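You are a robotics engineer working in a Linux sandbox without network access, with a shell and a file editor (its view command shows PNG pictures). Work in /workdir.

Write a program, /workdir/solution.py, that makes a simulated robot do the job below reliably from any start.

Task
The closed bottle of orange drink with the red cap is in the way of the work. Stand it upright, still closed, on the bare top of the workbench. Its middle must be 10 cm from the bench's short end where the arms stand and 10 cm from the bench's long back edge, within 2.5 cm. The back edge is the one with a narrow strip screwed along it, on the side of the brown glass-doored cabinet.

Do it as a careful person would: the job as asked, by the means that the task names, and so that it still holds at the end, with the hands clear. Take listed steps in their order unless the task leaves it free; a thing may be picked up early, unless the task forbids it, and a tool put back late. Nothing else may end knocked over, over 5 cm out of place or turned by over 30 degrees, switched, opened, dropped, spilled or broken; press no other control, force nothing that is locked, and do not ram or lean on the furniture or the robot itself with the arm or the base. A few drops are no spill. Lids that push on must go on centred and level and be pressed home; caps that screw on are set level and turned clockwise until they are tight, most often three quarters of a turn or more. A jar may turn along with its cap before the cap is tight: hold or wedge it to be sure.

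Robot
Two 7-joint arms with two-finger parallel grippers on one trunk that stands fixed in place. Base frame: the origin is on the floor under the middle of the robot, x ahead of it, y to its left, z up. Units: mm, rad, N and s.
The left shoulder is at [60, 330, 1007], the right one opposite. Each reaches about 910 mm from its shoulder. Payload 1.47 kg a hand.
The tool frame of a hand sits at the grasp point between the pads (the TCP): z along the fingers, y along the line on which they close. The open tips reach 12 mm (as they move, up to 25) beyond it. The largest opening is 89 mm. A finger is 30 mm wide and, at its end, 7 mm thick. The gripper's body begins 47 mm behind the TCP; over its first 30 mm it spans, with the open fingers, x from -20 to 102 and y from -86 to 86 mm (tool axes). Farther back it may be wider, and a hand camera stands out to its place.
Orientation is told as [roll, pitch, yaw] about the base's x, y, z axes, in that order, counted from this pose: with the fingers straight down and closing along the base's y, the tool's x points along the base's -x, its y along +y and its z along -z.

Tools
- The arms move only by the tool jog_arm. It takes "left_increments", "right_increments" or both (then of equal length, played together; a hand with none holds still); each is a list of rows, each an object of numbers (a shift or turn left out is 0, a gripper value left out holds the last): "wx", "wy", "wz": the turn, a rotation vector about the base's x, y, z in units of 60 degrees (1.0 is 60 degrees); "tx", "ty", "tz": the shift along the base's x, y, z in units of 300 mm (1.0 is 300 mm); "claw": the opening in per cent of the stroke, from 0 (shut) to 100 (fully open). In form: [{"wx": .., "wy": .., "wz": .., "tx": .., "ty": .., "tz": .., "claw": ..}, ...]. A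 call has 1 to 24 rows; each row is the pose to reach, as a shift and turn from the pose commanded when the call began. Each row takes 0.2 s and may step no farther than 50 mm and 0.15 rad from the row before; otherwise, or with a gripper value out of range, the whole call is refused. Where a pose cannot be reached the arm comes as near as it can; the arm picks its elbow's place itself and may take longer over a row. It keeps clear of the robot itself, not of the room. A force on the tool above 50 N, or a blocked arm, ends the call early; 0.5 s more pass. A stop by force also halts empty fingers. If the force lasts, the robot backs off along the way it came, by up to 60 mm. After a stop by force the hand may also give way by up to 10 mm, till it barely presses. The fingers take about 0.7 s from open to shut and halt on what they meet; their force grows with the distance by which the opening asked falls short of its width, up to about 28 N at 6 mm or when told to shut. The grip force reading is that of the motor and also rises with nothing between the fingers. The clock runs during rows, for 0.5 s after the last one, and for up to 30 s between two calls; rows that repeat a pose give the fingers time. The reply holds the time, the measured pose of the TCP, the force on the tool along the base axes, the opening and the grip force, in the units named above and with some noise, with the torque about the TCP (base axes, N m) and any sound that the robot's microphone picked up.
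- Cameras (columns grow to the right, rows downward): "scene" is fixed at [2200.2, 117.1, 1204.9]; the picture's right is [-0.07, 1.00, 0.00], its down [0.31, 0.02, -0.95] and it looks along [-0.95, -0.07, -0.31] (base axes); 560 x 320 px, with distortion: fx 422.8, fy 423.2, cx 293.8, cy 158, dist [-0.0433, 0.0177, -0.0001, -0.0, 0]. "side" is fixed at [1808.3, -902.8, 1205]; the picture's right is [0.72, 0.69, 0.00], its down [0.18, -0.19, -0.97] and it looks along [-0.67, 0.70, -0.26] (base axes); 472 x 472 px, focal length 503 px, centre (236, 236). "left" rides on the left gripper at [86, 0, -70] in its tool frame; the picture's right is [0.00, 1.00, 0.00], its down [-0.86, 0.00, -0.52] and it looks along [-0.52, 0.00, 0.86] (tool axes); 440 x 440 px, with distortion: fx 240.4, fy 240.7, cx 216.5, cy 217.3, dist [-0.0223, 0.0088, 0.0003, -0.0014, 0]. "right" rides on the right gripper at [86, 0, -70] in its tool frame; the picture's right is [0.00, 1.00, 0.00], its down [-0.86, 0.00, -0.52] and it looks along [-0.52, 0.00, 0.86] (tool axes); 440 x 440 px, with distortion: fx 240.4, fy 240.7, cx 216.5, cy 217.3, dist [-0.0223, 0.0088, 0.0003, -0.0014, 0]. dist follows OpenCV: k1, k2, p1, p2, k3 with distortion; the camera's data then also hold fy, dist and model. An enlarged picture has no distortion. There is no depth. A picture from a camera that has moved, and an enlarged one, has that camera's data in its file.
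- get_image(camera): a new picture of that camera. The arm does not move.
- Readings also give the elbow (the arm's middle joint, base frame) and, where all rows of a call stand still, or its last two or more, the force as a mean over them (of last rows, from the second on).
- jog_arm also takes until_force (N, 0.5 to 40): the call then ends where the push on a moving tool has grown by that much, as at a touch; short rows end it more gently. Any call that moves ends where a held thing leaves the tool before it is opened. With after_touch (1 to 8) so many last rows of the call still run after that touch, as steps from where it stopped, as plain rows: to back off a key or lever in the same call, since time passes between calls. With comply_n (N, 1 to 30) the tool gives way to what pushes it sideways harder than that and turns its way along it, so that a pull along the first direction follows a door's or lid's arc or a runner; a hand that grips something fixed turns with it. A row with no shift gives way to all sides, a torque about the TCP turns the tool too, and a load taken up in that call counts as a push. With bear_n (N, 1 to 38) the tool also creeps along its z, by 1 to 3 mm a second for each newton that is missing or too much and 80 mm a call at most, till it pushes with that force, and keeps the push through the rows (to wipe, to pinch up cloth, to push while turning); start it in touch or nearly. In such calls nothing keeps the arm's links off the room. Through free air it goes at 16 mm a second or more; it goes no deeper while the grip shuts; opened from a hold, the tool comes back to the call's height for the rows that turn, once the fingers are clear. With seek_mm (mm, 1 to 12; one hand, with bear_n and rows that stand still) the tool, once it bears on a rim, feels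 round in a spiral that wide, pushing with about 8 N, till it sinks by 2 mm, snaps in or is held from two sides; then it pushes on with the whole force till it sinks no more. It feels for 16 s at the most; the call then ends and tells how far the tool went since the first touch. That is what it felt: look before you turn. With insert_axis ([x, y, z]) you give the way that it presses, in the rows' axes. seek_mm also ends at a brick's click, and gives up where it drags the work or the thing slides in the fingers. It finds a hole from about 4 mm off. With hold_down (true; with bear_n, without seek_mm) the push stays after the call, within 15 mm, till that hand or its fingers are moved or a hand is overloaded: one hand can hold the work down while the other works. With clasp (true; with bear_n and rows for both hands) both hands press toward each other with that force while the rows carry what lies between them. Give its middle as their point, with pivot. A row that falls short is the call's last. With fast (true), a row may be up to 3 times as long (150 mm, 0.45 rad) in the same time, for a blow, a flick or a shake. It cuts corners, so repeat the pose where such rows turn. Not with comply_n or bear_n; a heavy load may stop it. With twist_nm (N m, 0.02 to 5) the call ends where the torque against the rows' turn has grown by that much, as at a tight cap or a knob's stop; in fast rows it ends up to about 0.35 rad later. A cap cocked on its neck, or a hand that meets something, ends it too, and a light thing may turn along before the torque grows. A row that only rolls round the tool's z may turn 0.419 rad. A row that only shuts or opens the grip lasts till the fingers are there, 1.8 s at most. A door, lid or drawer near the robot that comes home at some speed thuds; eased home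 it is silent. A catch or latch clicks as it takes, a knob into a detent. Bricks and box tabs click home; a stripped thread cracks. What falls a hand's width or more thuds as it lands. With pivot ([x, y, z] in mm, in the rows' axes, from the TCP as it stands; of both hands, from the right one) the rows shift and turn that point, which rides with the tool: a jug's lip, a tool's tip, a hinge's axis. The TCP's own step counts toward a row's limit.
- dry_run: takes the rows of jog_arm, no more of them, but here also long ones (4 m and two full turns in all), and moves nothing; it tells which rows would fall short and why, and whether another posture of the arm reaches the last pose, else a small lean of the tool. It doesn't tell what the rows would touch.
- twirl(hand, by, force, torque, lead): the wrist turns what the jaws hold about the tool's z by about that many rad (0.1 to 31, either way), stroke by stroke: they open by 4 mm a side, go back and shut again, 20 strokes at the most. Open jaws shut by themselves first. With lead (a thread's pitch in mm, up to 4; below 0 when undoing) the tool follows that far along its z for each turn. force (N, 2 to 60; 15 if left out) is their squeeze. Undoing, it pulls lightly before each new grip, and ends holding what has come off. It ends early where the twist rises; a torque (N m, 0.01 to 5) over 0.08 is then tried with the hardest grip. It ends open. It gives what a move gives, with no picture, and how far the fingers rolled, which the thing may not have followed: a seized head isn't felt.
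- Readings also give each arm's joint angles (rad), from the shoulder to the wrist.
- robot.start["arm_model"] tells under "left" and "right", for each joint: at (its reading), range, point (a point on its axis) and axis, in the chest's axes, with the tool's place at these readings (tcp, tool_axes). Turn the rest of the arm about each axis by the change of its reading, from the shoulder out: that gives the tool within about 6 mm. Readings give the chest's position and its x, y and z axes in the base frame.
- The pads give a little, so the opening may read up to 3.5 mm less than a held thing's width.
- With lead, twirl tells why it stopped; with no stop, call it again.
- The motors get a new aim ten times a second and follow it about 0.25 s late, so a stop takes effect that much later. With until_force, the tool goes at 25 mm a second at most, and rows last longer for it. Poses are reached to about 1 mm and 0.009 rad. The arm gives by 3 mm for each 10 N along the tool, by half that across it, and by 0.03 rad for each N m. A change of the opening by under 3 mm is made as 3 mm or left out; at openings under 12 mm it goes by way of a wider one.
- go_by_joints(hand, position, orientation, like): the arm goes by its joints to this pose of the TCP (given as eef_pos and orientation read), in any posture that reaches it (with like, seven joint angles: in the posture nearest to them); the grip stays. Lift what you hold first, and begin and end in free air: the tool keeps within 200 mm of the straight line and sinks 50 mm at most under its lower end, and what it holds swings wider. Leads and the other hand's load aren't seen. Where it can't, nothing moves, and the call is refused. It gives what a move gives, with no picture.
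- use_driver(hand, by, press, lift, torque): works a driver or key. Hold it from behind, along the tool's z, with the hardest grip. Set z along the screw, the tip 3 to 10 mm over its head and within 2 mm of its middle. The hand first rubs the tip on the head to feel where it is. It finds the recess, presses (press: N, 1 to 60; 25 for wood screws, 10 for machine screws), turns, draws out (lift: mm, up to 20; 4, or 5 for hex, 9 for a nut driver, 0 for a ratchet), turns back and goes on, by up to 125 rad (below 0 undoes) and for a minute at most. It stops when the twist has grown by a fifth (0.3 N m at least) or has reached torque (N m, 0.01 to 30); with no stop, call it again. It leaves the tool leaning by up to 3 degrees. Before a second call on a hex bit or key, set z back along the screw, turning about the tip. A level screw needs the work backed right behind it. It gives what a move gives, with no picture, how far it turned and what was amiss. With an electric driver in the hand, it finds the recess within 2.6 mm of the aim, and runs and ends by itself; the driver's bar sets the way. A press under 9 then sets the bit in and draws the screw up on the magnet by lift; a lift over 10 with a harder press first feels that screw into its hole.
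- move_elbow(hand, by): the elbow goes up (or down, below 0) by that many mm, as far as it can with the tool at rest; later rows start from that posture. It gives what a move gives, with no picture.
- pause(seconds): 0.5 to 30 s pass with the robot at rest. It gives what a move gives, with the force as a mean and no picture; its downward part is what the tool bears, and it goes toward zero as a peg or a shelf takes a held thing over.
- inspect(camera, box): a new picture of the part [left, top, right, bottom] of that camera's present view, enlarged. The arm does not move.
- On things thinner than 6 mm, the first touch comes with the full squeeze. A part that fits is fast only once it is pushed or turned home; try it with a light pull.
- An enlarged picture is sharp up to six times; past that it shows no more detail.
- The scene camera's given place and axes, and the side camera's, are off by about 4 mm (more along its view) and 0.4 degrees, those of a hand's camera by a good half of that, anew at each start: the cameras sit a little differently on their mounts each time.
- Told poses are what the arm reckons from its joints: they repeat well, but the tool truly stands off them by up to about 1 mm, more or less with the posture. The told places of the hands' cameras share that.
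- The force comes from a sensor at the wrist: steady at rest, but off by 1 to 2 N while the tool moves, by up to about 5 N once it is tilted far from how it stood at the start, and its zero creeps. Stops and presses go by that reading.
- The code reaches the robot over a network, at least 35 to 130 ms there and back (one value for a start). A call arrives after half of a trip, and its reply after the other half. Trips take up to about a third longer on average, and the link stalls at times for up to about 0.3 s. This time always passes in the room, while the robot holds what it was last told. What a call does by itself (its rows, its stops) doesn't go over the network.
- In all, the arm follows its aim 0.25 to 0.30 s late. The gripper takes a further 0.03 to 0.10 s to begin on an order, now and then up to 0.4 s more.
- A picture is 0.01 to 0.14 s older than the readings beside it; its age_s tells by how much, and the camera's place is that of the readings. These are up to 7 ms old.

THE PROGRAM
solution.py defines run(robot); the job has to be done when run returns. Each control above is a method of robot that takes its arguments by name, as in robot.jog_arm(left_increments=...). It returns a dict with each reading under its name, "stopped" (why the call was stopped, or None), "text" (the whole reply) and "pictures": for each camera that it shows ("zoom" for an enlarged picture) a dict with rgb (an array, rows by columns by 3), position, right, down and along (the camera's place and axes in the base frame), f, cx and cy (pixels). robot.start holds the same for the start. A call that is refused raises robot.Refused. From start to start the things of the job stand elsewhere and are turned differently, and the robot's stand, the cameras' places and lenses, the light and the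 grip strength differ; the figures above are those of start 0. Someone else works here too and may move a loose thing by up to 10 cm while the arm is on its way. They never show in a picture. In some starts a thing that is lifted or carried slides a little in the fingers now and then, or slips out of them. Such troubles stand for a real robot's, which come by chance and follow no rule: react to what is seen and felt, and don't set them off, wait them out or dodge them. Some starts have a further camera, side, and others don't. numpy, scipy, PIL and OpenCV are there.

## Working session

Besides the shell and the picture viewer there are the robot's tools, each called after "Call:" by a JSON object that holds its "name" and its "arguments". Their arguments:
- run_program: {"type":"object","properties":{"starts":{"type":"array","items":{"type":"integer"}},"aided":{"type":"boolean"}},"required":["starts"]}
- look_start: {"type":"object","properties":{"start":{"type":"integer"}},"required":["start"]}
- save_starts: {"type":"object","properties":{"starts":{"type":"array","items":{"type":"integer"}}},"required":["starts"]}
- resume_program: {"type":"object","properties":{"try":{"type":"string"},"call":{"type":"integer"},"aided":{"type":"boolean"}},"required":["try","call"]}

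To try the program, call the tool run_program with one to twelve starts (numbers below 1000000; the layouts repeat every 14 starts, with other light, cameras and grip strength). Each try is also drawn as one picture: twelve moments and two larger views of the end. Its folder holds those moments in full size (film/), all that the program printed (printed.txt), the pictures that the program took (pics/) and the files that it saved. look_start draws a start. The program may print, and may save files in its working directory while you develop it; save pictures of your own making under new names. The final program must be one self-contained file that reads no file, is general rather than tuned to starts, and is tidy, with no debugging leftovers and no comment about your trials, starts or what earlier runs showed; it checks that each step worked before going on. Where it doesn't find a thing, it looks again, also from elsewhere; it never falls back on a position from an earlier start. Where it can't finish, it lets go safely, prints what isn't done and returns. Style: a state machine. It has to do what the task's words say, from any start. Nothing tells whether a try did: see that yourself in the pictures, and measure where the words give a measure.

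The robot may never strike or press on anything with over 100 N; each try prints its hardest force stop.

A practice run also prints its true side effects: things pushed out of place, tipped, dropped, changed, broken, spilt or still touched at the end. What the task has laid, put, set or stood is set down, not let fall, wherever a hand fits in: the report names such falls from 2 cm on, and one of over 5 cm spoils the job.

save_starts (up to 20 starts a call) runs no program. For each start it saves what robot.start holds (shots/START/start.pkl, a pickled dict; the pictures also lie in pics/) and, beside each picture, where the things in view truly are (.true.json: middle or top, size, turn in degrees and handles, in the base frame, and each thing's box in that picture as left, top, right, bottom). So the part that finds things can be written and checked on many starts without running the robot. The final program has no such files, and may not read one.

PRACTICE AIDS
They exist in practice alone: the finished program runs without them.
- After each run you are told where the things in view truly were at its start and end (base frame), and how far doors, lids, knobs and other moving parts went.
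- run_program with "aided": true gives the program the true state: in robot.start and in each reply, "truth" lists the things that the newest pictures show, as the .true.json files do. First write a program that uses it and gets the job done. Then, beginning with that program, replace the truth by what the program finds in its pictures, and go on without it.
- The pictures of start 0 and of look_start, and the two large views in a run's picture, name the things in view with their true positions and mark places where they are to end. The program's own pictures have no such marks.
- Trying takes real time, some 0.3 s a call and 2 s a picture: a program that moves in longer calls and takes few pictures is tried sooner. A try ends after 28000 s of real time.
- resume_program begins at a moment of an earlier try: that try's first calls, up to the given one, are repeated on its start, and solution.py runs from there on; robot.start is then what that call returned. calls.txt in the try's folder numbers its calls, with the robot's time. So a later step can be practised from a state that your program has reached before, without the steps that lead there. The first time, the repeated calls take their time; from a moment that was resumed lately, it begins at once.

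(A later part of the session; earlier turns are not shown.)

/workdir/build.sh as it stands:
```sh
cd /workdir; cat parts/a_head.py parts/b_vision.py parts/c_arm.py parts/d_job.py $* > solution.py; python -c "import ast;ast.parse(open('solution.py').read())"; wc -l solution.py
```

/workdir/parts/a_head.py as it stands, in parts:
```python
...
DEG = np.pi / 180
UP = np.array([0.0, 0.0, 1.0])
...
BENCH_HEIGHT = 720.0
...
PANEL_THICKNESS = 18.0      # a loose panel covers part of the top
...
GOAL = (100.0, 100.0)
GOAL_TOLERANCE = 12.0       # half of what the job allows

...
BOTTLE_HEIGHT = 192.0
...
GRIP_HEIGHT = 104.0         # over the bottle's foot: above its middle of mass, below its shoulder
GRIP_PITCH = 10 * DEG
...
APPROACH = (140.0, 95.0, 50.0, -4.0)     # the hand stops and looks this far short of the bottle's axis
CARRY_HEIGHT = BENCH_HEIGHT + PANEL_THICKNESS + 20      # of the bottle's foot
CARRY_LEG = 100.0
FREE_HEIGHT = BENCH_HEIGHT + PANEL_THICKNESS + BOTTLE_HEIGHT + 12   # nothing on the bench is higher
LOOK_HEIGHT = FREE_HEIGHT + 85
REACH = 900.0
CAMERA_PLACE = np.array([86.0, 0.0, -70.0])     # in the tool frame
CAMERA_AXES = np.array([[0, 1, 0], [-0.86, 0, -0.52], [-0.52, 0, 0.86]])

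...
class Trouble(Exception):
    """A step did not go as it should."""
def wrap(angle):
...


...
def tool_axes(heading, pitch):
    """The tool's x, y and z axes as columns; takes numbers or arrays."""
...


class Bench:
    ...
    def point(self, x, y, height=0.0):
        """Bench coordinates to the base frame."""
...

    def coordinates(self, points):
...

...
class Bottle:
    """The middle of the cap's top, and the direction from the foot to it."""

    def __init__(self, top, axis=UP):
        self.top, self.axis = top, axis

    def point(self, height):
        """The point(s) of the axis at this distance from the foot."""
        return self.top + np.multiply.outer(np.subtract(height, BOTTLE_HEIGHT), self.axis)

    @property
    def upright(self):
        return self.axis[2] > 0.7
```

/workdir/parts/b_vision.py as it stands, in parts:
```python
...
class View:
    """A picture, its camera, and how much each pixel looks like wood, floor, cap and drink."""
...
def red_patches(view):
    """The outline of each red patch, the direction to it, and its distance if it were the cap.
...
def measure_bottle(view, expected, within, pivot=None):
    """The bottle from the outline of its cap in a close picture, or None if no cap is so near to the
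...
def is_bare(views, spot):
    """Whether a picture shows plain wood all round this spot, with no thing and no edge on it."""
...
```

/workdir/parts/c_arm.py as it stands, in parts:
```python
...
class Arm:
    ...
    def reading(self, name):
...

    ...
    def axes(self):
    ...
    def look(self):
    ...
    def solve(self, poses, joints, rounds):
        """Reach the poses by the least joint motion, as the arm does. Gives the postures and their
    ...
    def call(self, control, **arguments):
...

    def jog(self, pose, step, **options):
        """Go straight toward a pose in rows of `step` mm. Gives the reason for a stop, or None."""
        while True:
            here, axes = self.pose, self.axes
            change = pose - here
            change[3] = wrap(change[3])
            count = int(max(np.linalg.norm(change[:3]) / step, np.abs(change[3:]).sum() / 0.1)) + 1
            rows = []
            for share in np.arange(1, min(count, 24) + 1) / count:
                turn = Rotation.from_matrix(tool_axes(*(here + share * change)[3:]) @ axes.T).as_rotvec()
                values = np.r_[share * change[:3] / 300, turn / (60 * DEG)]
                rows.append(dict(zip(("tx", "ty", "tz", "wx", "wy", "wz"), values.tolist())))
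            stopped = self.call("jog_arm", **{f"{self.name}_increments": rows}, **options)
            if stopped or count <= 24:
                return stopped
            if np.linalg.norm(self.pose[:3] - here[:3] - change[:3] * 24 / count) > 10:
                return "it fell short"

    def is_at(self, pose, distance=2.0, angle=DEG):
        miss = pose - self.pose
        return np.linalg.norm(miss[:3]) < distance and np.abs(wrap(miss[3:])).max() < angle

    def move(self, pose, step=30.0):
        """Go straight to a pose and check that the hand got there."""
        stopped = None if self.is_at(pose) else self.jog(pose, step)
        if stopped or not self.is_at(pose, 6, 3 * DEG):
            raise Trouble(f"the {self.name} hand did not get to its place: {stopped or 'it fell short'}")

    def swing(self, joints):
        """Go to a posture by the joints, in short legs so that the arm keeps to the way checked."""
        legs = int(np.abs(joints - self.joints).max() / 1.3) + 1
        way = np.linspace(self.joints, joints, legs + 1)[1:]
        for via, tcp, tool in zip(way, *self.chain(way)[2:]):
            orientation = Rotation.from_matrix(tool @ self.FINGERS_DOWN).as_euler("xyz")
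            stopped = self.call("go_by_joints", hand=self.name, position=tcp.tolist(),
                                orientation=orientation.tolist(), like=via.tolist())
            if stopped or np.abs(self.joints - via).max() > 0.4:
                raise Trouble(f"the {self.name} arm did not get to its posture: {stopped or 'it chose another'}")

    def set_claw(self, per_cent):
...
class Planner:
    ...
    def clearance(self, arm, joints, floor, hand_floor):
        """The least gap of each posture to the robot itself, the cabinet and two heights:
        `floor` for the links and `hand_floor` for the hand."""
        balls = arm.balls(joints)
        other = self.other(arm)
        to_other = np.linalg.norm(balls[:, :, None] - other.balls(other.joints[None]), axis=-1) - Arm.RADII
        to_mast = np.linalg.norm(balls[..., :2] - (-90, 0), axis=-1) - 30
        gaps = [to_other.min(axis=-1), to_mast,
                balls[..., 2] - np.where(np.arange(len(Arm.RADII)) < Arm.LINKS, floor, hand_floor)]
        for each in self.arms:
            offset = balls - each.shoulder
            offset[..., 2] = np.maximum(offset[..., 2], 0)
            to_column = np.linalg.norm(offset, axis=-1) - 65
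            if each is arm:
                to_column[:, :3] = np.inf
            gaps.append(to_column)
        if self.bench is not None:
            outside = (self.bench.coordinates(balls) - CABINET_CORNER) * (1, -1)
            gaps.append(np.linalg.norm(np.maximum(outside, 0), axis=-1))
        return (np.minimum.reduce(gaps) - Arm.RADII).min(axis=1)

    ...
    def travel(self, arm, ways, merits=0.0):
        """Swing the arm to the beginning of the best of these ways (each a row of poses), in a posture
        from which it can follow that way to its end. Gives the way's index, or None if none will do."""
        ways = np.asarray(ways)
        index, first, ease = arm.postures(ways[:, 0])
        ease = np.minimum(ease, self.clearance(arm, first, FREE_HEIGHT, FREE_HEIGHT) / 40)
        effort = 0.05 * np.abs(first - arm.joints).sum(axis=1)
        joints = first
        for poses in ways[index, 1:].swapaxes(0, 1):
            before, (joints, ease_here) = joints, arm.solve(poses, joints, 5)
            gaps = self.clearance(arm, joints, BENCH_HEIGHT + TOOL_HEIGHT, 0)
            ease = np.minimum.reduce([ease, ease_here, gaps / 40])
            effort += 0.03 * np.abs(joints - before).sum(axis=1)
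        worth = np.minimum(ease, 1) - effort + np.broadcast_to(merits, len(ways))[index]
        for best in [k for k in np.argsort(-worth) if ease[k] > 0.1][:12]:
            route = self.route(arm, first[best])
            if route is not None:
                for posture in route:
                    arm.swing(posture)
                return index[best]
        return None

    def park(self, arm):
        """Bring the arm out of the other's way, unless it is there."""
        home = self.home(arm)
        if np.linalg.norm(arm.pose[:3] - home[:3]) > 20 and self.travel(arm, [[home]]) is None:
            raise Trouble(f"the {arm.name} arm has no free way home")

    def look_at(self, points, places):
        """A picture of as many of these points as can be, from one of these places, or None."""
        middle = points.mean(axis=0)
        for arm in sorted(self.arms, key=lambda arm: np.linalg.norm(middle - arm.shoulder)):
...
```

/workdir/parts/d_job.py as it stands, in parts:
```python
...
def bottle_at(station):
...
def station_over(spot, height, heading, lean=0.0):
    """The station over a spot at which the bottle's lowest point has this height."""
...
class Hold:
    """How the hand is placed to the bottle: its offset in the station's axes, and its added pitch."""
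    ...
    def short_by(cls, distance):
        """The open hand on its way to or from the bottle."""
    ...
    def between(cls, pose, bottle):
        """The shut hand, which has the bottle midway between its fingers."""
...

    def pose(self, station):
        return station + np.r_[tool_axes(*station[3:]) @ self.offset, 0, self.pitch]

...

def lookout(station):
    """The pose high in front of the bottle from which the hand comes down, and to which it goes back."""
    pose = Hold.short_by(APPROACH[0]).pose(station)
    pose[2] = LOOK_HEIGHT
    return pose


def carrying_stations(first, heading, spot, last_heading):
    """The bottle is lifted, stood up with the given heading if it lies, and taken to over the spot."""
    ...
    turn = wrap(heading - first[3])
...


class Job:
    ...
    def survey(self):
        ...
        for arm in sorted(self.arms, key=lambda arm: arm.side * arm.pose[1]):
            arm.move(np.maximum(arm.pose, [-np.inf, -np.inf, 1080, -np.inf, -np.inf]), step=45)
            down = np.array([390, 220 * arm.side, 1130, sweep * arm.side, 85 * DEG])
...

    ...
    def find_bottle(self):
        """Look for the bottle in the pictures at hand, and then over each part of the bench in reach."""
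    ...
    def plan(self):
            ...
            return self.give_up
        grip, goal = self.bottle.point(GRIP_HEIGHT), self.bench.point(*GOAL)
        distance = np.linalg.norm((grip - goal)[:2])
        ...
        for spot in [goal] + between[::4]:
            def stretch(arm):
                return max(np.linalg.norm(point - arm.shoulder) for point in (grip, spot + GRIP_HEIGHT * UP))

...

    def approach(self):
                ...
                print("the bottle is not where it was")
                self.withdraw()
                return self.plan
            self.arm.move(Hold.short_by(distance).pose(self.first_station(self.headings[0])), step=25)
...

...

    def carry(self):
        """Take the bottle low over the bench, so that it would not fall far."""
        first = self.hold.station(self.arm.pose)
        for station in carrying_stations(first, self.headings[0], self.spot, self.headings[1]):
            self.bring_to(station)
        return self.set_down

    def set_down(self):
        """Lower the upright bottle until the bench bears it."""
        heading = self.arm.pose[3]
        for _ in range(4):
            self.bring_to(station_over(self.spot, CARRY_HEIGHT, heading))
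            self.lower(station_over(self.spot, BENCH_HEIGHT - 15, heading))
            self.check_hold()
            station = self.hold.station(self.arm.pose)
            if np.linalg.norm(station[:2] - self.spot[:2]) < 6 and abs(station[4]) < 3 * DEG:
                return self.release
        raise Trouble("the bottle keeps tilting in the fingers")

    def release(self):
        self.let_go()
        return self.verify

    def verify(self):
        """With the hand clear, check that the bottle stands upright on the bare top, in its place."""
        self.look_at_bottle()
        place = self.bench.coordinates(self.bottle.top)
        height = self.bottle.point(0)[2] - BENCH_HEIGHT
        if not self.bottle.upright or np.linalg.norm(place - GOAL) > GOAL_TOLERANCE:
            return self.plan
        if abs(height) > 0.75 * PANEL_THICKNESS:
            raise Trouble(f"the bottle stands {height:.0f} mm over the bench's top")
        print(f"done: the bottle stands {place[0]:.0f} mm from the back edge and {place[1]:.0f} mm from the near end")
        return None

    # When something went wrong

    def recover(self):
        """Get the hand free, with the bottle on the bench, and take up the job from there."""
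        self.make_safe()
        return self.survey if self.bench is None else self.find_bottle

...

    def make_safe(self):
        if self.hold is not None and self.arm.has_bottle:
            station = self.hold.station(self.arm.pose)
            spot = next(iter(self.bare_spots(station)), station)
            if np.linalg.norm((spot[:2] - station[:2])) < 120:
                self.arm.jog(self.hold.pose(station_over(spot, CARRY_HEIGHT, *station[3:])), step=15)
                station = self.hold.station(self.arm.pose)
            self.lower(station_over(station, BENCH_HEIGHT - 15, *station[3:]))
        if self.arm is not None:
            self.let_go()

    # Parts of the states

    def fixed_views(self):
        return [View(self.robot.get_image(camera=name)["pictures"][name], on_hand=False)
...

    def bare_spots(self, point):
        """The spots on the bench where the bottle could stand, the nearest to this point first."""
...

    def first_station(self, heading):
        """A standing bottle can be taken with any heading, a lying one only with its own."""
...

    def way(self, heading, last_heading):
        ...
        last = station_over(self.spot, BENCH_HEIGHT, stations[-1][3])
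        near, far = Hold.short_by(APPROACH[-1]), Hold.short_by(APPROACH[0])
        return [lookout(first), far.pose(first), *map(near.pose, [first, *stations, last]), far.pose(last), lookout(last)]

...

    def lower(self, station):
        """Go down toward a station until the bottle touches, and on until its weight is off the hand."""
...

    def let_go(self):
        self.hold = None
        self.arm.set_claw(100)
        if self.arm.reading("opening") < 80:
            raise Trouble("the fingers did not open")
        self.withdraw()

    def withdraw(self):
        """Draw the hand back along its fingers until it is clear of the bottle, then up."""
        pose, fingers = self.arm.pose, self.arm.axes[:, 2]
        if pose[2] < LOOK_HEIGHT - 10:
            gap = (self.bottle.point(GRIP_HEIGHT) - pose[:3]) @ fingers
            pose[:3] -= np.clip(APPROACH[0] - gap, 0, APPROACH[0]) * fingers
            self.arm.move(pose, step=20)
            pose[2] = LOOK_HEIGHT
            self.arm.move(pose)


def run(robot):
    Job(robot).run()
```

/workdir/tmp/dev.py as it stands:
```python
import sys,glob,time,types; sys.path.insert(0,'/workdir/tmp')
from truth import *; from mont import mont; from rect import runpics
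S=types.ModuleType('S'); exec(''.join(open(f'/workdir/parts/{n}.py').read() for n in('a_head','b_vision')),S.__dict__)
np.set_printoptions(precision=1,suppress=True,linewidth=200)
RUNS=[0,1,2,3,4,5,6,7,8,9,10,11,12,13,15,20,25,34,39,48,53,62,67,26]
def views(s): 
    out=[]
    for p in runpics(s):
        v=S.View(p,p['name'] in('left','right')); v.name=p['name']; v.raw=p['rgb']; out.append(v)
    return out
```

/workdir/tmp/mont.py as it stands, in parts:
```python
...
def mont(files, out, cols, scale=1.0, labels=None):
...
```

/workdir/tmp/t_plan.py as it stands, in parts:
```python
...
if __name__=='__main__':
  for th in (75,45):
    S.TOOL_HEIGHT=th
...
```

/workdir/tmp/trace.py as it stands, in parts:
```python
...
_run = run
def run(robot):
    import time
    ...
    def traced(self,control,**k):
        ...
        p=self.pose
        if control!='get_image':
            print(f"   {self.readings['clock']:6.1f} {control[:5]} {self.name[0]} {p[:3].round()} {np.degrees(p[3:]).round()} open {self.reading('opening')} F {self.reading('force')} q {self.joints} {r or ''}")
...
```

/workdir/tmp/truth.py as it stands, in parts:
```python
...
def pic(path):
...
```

```bash
cd /workdir/tmp && cat > t_glare.py <<'E'
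from dev import *
ims=[];lb=[]
for run in ('011_start11',):
    piv=None
    for f in sorted(glob.glob(f'/workdir/runs/{run}/pics/*left.png'))[4:]:
        v=S.View(pic(f),True); A=np.linalg.solve(S.CAMERA_AXES,v.axes).T; tcp=v.position-A@S.CAMERA_PLACE
        goal=np.array([848,424,912.])
        near=S.measure_bottle(v,S.Bottle(tcp+[0,0,84]),40)
        b=near or S.measure_bottle(v,S.Bottle(goal),150)
        if b is None and np.linalg.norm(v.position[:2]-goal[:2])>300: continue
        out=f[-12:-9]+(' none' if b is None else f' top {b.top}')
        if near:
            if piv is None: piv=A.T@(np.r_[b.top[:2],tcp[2]]-tcp)
            h=S.measure_bottle(v,S.Bottle(tcp+[0,0,84]),40,tcp+A@piv); out+=f' in tool {A.T@(h.top-tcp)} axis {np.degrees(A.T@h.axis)[1:]}' if h else ' NONE'
        print(out)
        im=cv2.imread(f)
        for o,_,_ in S.red_patches(v): im[o[:,1],o[:,0]]=(0,255,0)
        ims.append(im); lb.append(out[:8])
mont(ims[9:33],'/workdir/tmp/m.png',6,0.6,lb[9:33])
E
python t_glare.py
```

```text
022 none
034 top [ 699.9 -154.6  929.7] in tool [ 82.8  -0.8 -17.3] axis [ -0.3 -15. ]
036 top [ 700.8 -155.4  929.4] in tool [ 81.3   0.7 -16.5] axis [  0.7 -14.8]
038 top [ 700.9 -154.8  948.7] in tool [ 81.3   0.7 -16.5] axis [  0.7 -14.8]
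040 top [726.2 -59.3 950.5] in tool [ 81.3   0.8 -16.4] axis [  0.8 -14.7]
043 top [751.6  37.6 949.6] in tool [ 81.3   0.7 -16.5] axis [  0.8 -14.8]
045 top [775.6 133.  949.6] in tool [ 81.3   0.7 -16.5] axis [  0.7 -14.8]
047 top [801.5 232.5 950.3] in tool [ 81.4   0.7 -16.6] axis [  0.7 -14.8]
050 top [826.1 327.6 950.4] in tool [ 81.6   0.7 -16.8] axis [  0.7 -14.9]
052 top [851.3 422.5 950.5] in tool [ 81.7   0.7 -16.8] axis [  0.7 -14.9]
053 top [851.3 422.9 950.3] in tool [ 81.7   0.6 -16.8] axis [  0.7 -14.9]
060 top [851.3 422.8 911.8] in tool [ 81.7   0.7 -16.8] axis [  0.7 -14.9]
063 top [850.8 423.  949.3] in tool [ 81.2   0.6 -17.4] axis [  0.7 -15.4]
065 top [851.  424.4 949.5] in tool [ 81.5   0.6 -17.7] axis [  0.7 -15.5]
072 top [850.7 423.5 912.4] in tool [ 81.5   0.6 -17.6] axis [  0.7 -15.5]
077 top [860.9 437.9 897.4]
079 top [861.1 438.1 897.2]
083 top [860.8 437.6 897.5]
085 top [856.2 429.3 916.5]
088 top [856.1 429.5 911. ]
090 top [855.8 428.7 911.5]
092 top [855.5 428.2 911.6] in tool [ 81.6   1.5 -18.1] axis [  1.2 -15.7]
094 top [856.  429.3 912. ] in tool [ 81.2   1.  -15.9] axis [  0.9 -14.4]
097 top [857.4 430.4 950.2] in tool [ 81.2   1.  -15.9] axis [  0.9 -14.4]
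099 top [855.2 427.2 949.9] in tool [ 81.2   1.  -15.9] axis [  0.9 -14.4]
100 top [855.2 427.1 950. ] in tool [ 81.2   1.  -15.9] axis [  0.9 -14.4]
102 top [852.4 422.9 950.1] in tool [ 81.2   1.  -16. ] axis [  0.9 -14.4]
103 top [852.3 422.9 950. ] in tool [ 81.2   1.  -16. ] axis [  0.9 -14.4]
110 top [852.2 423.1 912. ] in tool [ 81.2   1.  -15.9] axis [  0.9 -14.4]
115 top [855.8 432.5 896.5]
117 top [855.  431.7 897.9]
121 top [856.5 433.2 895.9]
123 top [851.7 424.2 916.5]
126 top [851.2 424.3 911. ]
130 top [855.7 432.2 897.2]
134 top [856.2 432.6 897.1]
136 top [851.3 424.1 916.6]
138 top [851.6 424.5 910.7]
143 top [854.9 431.7 898.4]
147 top [855.5 432.  898.1]
149 top [851.9 424.7 916.2]
151 top [851.3 424.2 911. ]
154 top [850.7 423.5 911.3]
156 top [850.5 423.1 911.8] in tool [ 81.5   1.  -18. ] axis [  1.  -15.6]
158 top [851.3 423.8 912.1] in tool [ 80.9   0.8 -17.1] axis [  0.8 -15.2]
160 top [851.2 422.9 949.2] in tool [ 80.9   0.8 -17.1] axis [  0.8 -15.2]
161 top [850.9 423.6 948.6] in tool [ 80.9   0.8 -17.1] axis [  0.8 -15.2]
162 top [850.6 424.  948.1] in tool [ 80.9   0.8 -17.1] axis [  0.8 -15.2]
163 top [850.5 424.4 947.9] in tool [ 80.9   0.8 -17.1] axis [  0.8 -15.2]
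164 top [850.5 424.4 948.3] in tool [ 80.9   0.8 -17.1] axis [  0.8 -15.2]
171 top [851.5 423.  911.9] in tool [ 80.9   0.8 -17.1] axis [  0.8 -15.2]
176 top [854.7 430.7 899.2]
```

View /workdir/tmp/m.png

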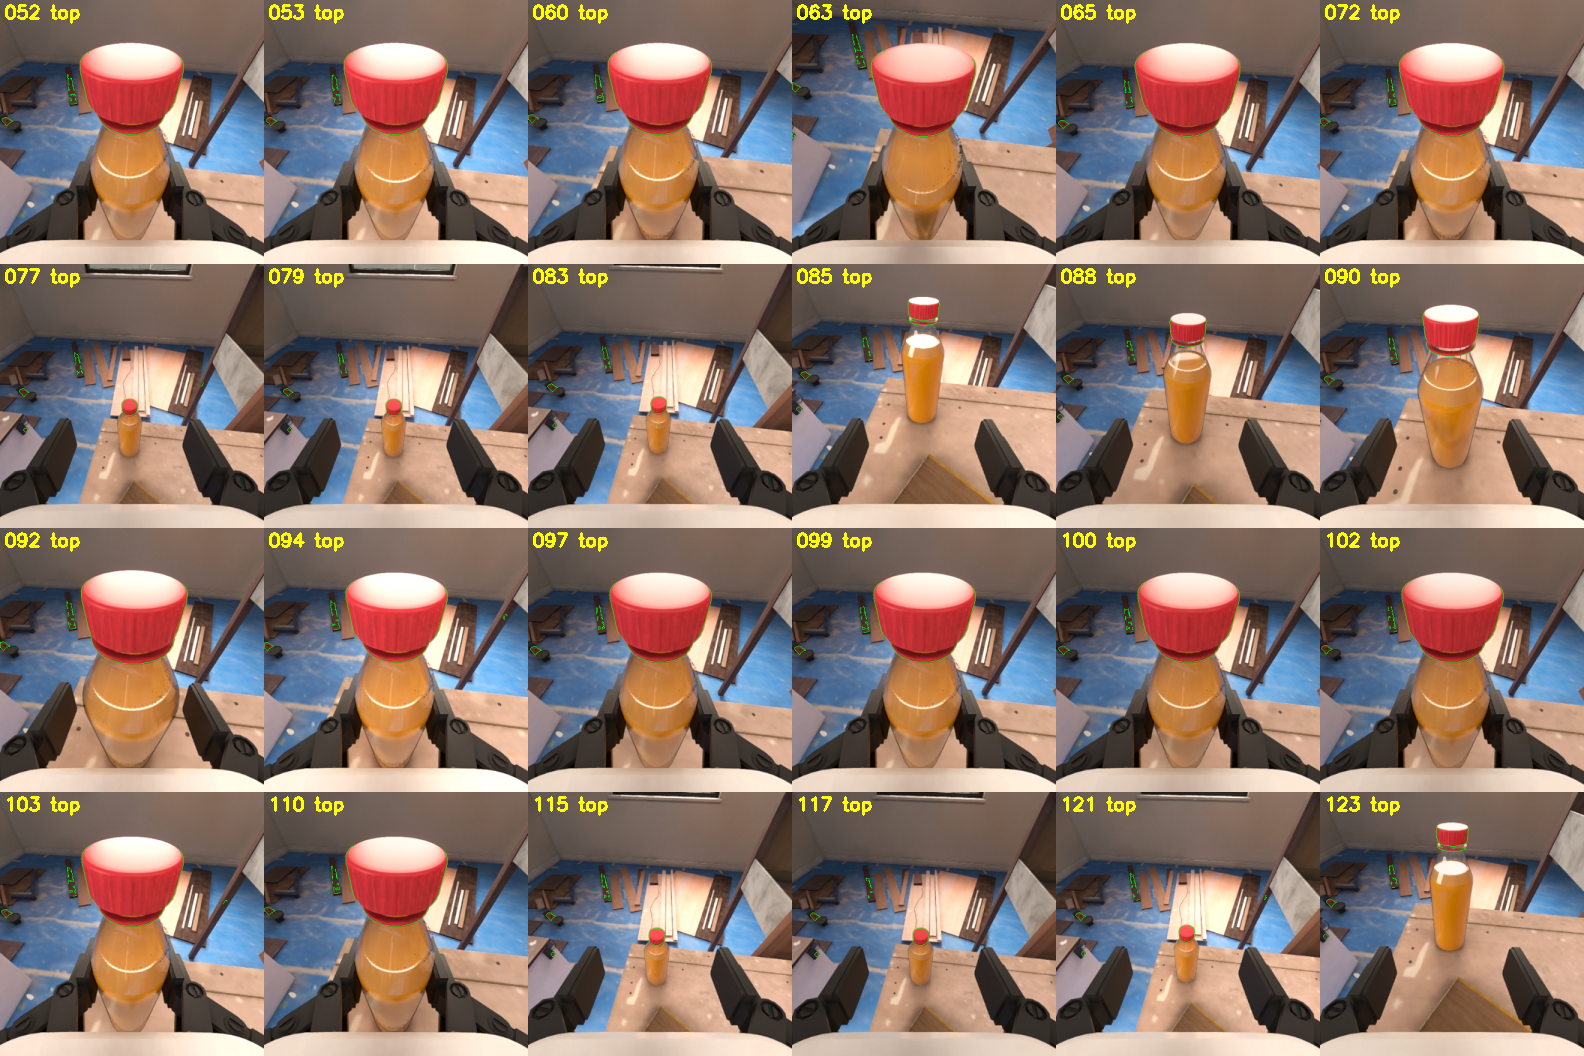

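```bash
cd /workdir && python - <<'E'
def sub(s,a,b):
    assert s.count(a)==1,(s.count(a),a); return s.replace(a,b)
p='parts/a_head.py'; s=open(p).read()
s=sub(s,"GOAL_TOLERANCE = 12.0       # half of what the job allows","GOAL_TOLERANCE = 10.0       # the rest of the job's 25 mm is left for errors of measuring")
s=sub(s,"CARRY_HEIGHT =","CLEAR = 95.0                # the hand draws back so far from the bottle's axis\nMOST_SLIDE, MOST_TILT = 18.0, 10 * DEG      # in the fingers; beyond this the bottle is taken anew\nCARRY_HEIGHT =")
s=sub(s,"REACH = 900.0\n","REACH = 900.0\nARM_GAP = 70.0              # the robot keeps its arms this far apart\n")
open(p,'w').write(s)

p='parts/c_arm.py'; s=open(p).read()
a=s.index("    def jog(self"); b=s.index("    def is_at")
s=s[:a]+'''    def rows(self, poses):
        """The argument of jog_arm or dry_run that leads from here through these poses."""
        turns = Rotation.from_matrix(tool_axes(poses[:, 3], poses[:, 4]) @ self.axes.T).as_rotvec()
        values = np.c_[(poses[:, :3] - self.pose[:3]) / 300, turns / (60 * DEG)]
        rows = [dict(zip(("tx", "ty", "tz", "wx", "wy", "wz"), row)) for row in values.tolist()]
        return {f"{self.name}_increments": rows}

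    def can_follow(self, poses):
        self.call("dry_run", **self.rows(poses[:24]))
        return "fall short" not in self.readings["text"]

    def jog(self, pose, step, **options):
        """Go straight toward a pose in rows of `step` mm. Gives the reason for a stop, or None."""
        while True:
            change = pose - self.pose
            change[3] = wrap(change[3])
            count = int(max(np.linalg.norm(change[:3]) / step, np.abs(change[3:]).sum() / 0.1)) + 1
            way = np.linspace(self.pose, self.pose + change, count + 1)[1:25]
            stopped = self.call("jog_arm", **self.rows(way), **options)
            if stopped or count <= 24:
                return stopped
            if not self.is_at(way[-1], 10, 5 * DEG):
                return "it fell short"

'''+s[b:]
s=sub(s,"gaps = [to_other.min(axis=-1), to_mast,","gaps = [to_other.min(axis=-1) - ARM_GAP, to_mast,")
s=sub(s,'''            if each is arm:
                to_column[:, :3] = np.inf
            gaps.append(to_column)''','''            if each is arm:
                to_column[:, :3] = np.inf
            gaps.append(to_column if each is arm else to_column - ARM_GAP)''')
a=s.index("        worth = np.minimum(ease, 1)"); b=s.index("    def park")
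s=s[:a]+'''        worth = np.minimum(ease, 1) - effort + np.broadcast_to(merits, len(ways))[index]
        left = [k for k in np.argsort(-worth) if ease[k] > 0.1]
        for _ in range(12):
            if not left:
                break
            best = left.pop(0)
            way, route = ways[index[best]], self.route(arm, first[best])
            if route is None:
                continue
            for posture in route:
                arm.swing(posture)
            if len(way) == 1 or arm.can_follow(way[1:]):
                return index[best]
            differs = np.abs(ways - way)[:, [0, -1], :3].max(axis=2).min(axis=1) > 1    # at both ends
            left = [k for k in left if differs[index[k]]]
        return None

'''+s[b:]
open(p,'w').write(s)

p='parts/d_job.py'; s=open(p).read()
s=sub(s,'''    def pose(self, station):
        return station + np.r_''','''    @property
    def is_poor(self):
        return self.offset[0] > MOST_SLIDE or abs(self.pitch - GRIP_PITCH) > MOST_TILT

    def pose(self, station):
        return station + np.r_''')
a=s.index("def lookout"); b=s.index("def carrying_stations")
s=s[:a]+'''def above(pose):
    """The hand comes down from there, and goes back up to there."""
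    return np.r_[pose[:2], max(pose[2], LOOK_HEIGHT), pose[3:]]


'''+s[b:]
s=sub(s,"arm.move(np.maximum(arm.pose, [-np.inf, -np.inf, 1080, -np.inf, -np.inf]), step=45)","arm.move(above(arm.pose))")
a=s.index("        grip, goal = self.bottle.point"); b=s.index("            def stretch")
s=s[:a]+'''        grip = self.bottle.point(GRIP_HEIGHT)
        for spot in self.destinations():
'''+s[b:]
s=sub(s,'''                self.withdraw()
                return self.plan''','''                self.withdraw()
                return self.plan''')
a=s.index("    def carry(self)"); b=s.index("    # When something went wrong")
s=s[:a]+'''    def carry(self):
        """Take the bottle low over the bench, so that it would not fall far."""
        first = self.hold.station(self.arm.pose)
        for station in carrying_stations(first, self.headings[0], self.spot, self.headings[1]):
            self.bring_to(station)
            if self.hold.is_poor and abs(station[4]) < DEG and is_bare(self.views, station):
                print("the hold has become poor: the bottle is set down here")
                self.spot = station[:3]
                break
        return self.set_down

    def set_down(self):
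        """Lower the upright bottle until the bench bears it."""
        heading = self.arm.pose[3]
        for _ in range(4):
            self.lower(station_over(self.spot, BENCH_HEIGHT - 15, heading))
            self.check_hold()
            if abs(self.hold.station(self.arm.pose)[4]) < 5 * DEG:
                return self.release
            self.bring_to(station_over(self.spot, CARRY_HEIGHT, heading))
        raise Trouble("the bottle keeps tilting in the fingers")

    def release(self):
        self.let_go()
        self.back_off()
        return self.verify

    def verify(self):
        """With the hand clear, check that the bottle stands upright on the bare top, in its place."""
        self.look_at_bottle()
        self.withdraw()
        place = self.bench.coordinates(self.bottle.top)
        height = self.bottle.point(0)[2] - BENCH_HEIGHT
        if not self.bottle.upright or np.linalg.norm(place - GOAL) > GOAL_TOLERANCE:
            return self.plan
        if abs(height) > 0.75 * PANEL_THICKNESS:
            raise Trouble(f"the bottle stands {height:.0f} mm over the bench's top")
        print(f"done: the bottle stands {place[0]:.0f} mm from the back edge and {place[1]:.0f} mm from the near end")
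        return None

'''+s[b:]
a=s.index("    def make_safe"); b=s.index("    # Parts of the states")
s=s[:a]+'''    def make_safe(self):
        """Put a held bottle down nearby, standing or lying as it is held, and take the hand away."""
        if self.hold is not None and self.arm.has_bottle:
            station = self.hold.station(self.arm.pose)
            lean = 0.0 if station[4] < 45 * DEG else 90 * DEG
            spot = next(self.bare_spots(station, within=120), station)
            self.arm.jog(self.hold.pose(station_over(spot, CARRY_HEIGHT, station[3], lean)), step=15)
            station = self.hold.station(self.arm.pose)
            self.lower(station_over(station, BENCH_HEIGHT - 15, *station[3:]))
        if self.arm is not None:
            self.let_go()
            self.withdraw()

'''+s[b:]
a=s.index("    def bare_spots"); b=s.index("    def first_station")
s=s[:a]+'''    def bare_spots(self, point, within):
        """The spots near a point where the bottle could stand, the nearest first."""
        spots = [self.bench.point(x, y) for x, y in product(range(100, 700, 40), range(70, 600, 40))]
        distances = np.linalg.norm(np.array(spots)[:, :2] - point[:2], axis=1)
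        return (spots[k] for k in np.argsort(distances) if distances[k] < within and is_bare(self.views, spots[k]))

    def destinations(self):
        """The goal; failing that, some bare spots that are nearer to it than the bottle is."""
        goal = self.bench.point(*GOAL)
        yield goal
        yield from list(self.bare_spots(goal, within=np.linalg.norm((self.bottle.top - goal)[:2]) - 80))[::4]

'''+s[b:]
a=s.index("        near, far = Hold.short_by"); b=s.index("    def lower")
s=s[:a]+'''        begin, end = Hold.short_by(APPROACH[0]).pose(first), Hold.short_by(CLEAR).pose(last)
        return [above(begin), begin, *map(Hold.short_by(APPROACH[-1]).pose, [first, *stations, last]), end, above(end)]

    def look_at_bottle(self):
        """Update the place of the free bottle from the hand's camera."""
        view = self.arm.look()
        expected = self.bottle if self.bottle.upright else find_bottle([view], self.bench) or self.bottle
        bottle = measure_bottle(view, expected, 150)
        if bottle is None or abs(bottle.top[2] - self.bottle.top[2]) > 35:
            raise Trouble("the bottle is not in view")
        self.bottle = bottle

    def check_hold(self):
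        """Check that the hand still has the bottle, and update the hold. Gives whether it has changed."""
        view, pose = self.arm.look(), self.arm.pose
        self.bottle = bottle_at(self.hold.station(pose))
        if not self.arm.has_bottle:
            raise Trouble("the bottle has left the fingers")
        between_pads = self.bottle.point(GRIP_HEIGHT + self.hold.offset[0])
        self.bottle = measure_bottle(view, self.bottle, 70, between_pads) or self.bottle
        hold = Hold.between(pose, self.bottle)
        if np.linalg.norm(hold.offset - self.hold.offset) < 3 and abs(hold.pitch - self.hold.pitch) < 2 * DEG:
            return False
        print("the bottle has slid in the fingers")
        self.hold = hold
        return True

    def bring_to(self, station):
        """Bring the held bottle to a station, making up for what it slides in the fingers."""
        for _ in range(4):
            pose = self.hold.pose(station)
            stopped = self.arm.jog(pose, step=20)
            if not self.check_hold():
                return self.arm.check_arrival(pose, stopped)
        raise Trouble("the bottle keeps sliding in the fingers")

'''+s[b:]
a=s.index("    def let_go"); b=s.index("def run(robot)")
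s=s[:a]+'''    def let_go(self):
        self.hold = None
        self.arm.set_claw(100)
        if self.arm.reading("opening") < 80:
            raise Trouble("the fingers did not open")
        if self.bottle.upright:
            self.bottle = Bottle(self.bottle.point(0) + BOTTLE_HEIGHT * UP)

    def back_off(self):
        """Draw the open hand back along its fingers until it is clear of the bottle."""
        pose, fingers = self.arm.pose, self.arm.axes[:, 2]
        missing = CLEAR - (self.bottle.point(GRIP_HEIGHT) - pose[:3]) @ fingers
        if missing > 15 and pose[2] < FREE_HEIGHT:
            pose[:3] -= min(missing, CLEAR) * fingers
            self.arm.jog(pose, step=20)

    def withdraw(self):
        self.back_off()
        self.arm.move(above(self.arm.pose))


'''+s[b:]
open(p,'w').write(s)

p='parts/c_arm.py'; s=open(p).read()
a=s.index("    def move(self"); b=s.index("    def swing")
s=s[:a]+'''    def check_arrival(self, pose, stopped):
        if stopped or not self.is_at(pose, 6, 3 * DEG):
            raise Trouble(f"the {self.name} hand did not get to its place: {stopped or 'it fell short'}")

    def move(self, pose, step=30.0):
        """Go straight to a pose and check that the hand got there."""
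        if not self.is_at(pose):
            self.check_arrival(pose, self.jog(pose, step))

'''+s[b:]
open(p,'w').write(s)

p='tmp/fake.py'; s=open(p).read()
s+="    def dry_run(s,**k): return {'text':'every row is in reach'}\n"
open(p,'w').write(s)
p='tmp/t_plan.py'; s=open(p).read()
s=s.replace("for th in (75,45)","for th in (45,)")
open(p,'w').write(s)
p='tmp/trace.py'; s=open(p).read()
s=s.replace("                print(out)\n","                print(out)\n            else: print('      truth none')\n")
s=s.replace("        if control!='get_image':","        if control=='dry_run': print('      dry',self.readings['text'][:200])\n        elif control!='get_image':")
open(p,'w').write(s)
E
python tmp/t_plan.py; sh build.sh tmp/trace.py
```

```text
45 0 right [ 46.9 138.1] [527.2 360.9] [100. 100.] low,ease 75 0.78 gap 127 0.8
45 1 right [-57.9 -12.3] [546.3  12.3] [100. 100.] low,ease 75 0.84 gap 177 0.8
45 2 right [ 46.7 123.1] [625.5 138.2] [100. 100.] low,ease 75 0.80 gap 127 0.8
45 3 right [ 59.5 123.1] [602.8  77.4] [100. 100.] low,ease 75 1.14 gap 116 0.8
45 4 left [19.9 45.7] [366.7 232.9] [100. 100.] low,ease 75 0.83 gap 188 0.6
45 5 right [-51.3 -17.5] [453.6  72.4] [100. 100.] low,ease 75 0.83 gap 177 0.7
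45 6 left [-47.7 -85.3] [496. 219.] [100. 100.] low,ease 75 0.99 gap 63 0.7
45 7 right [-55.6 -17.6] [527.9  87.3] [100. 100.] low,ease 75 0.83 gap 177 0.8
45 8 right [ 66.8 123.1] [510.2  96.4] [100. 100.] low,ease 75 1.05 gap 127 0.7
45 9 left [26.2 39.6] [381.5 380.7] [100. 100.] low,ease 75 0.84 gap 143 0.7
45 10 right [-36.2 -12.3] [569.6 165.7] [100. 100.] low,ease 75 0.83 gap 177 0.8
45 11 left [-7.1 51.8] [614.9 403.3] [100. 100.] low,ease 75 1.12 gap 372 0.8
45 12 right [-25.9  -2.2] [397.1 168.6] [100. 100.] low,ease 75 0.76 gap 205 0.7
45 13 left [21.3 39.6] [312.2 280.3] [100. 100.] low,ease 75 0.84 gap 148 0.7
997 solution.py
```

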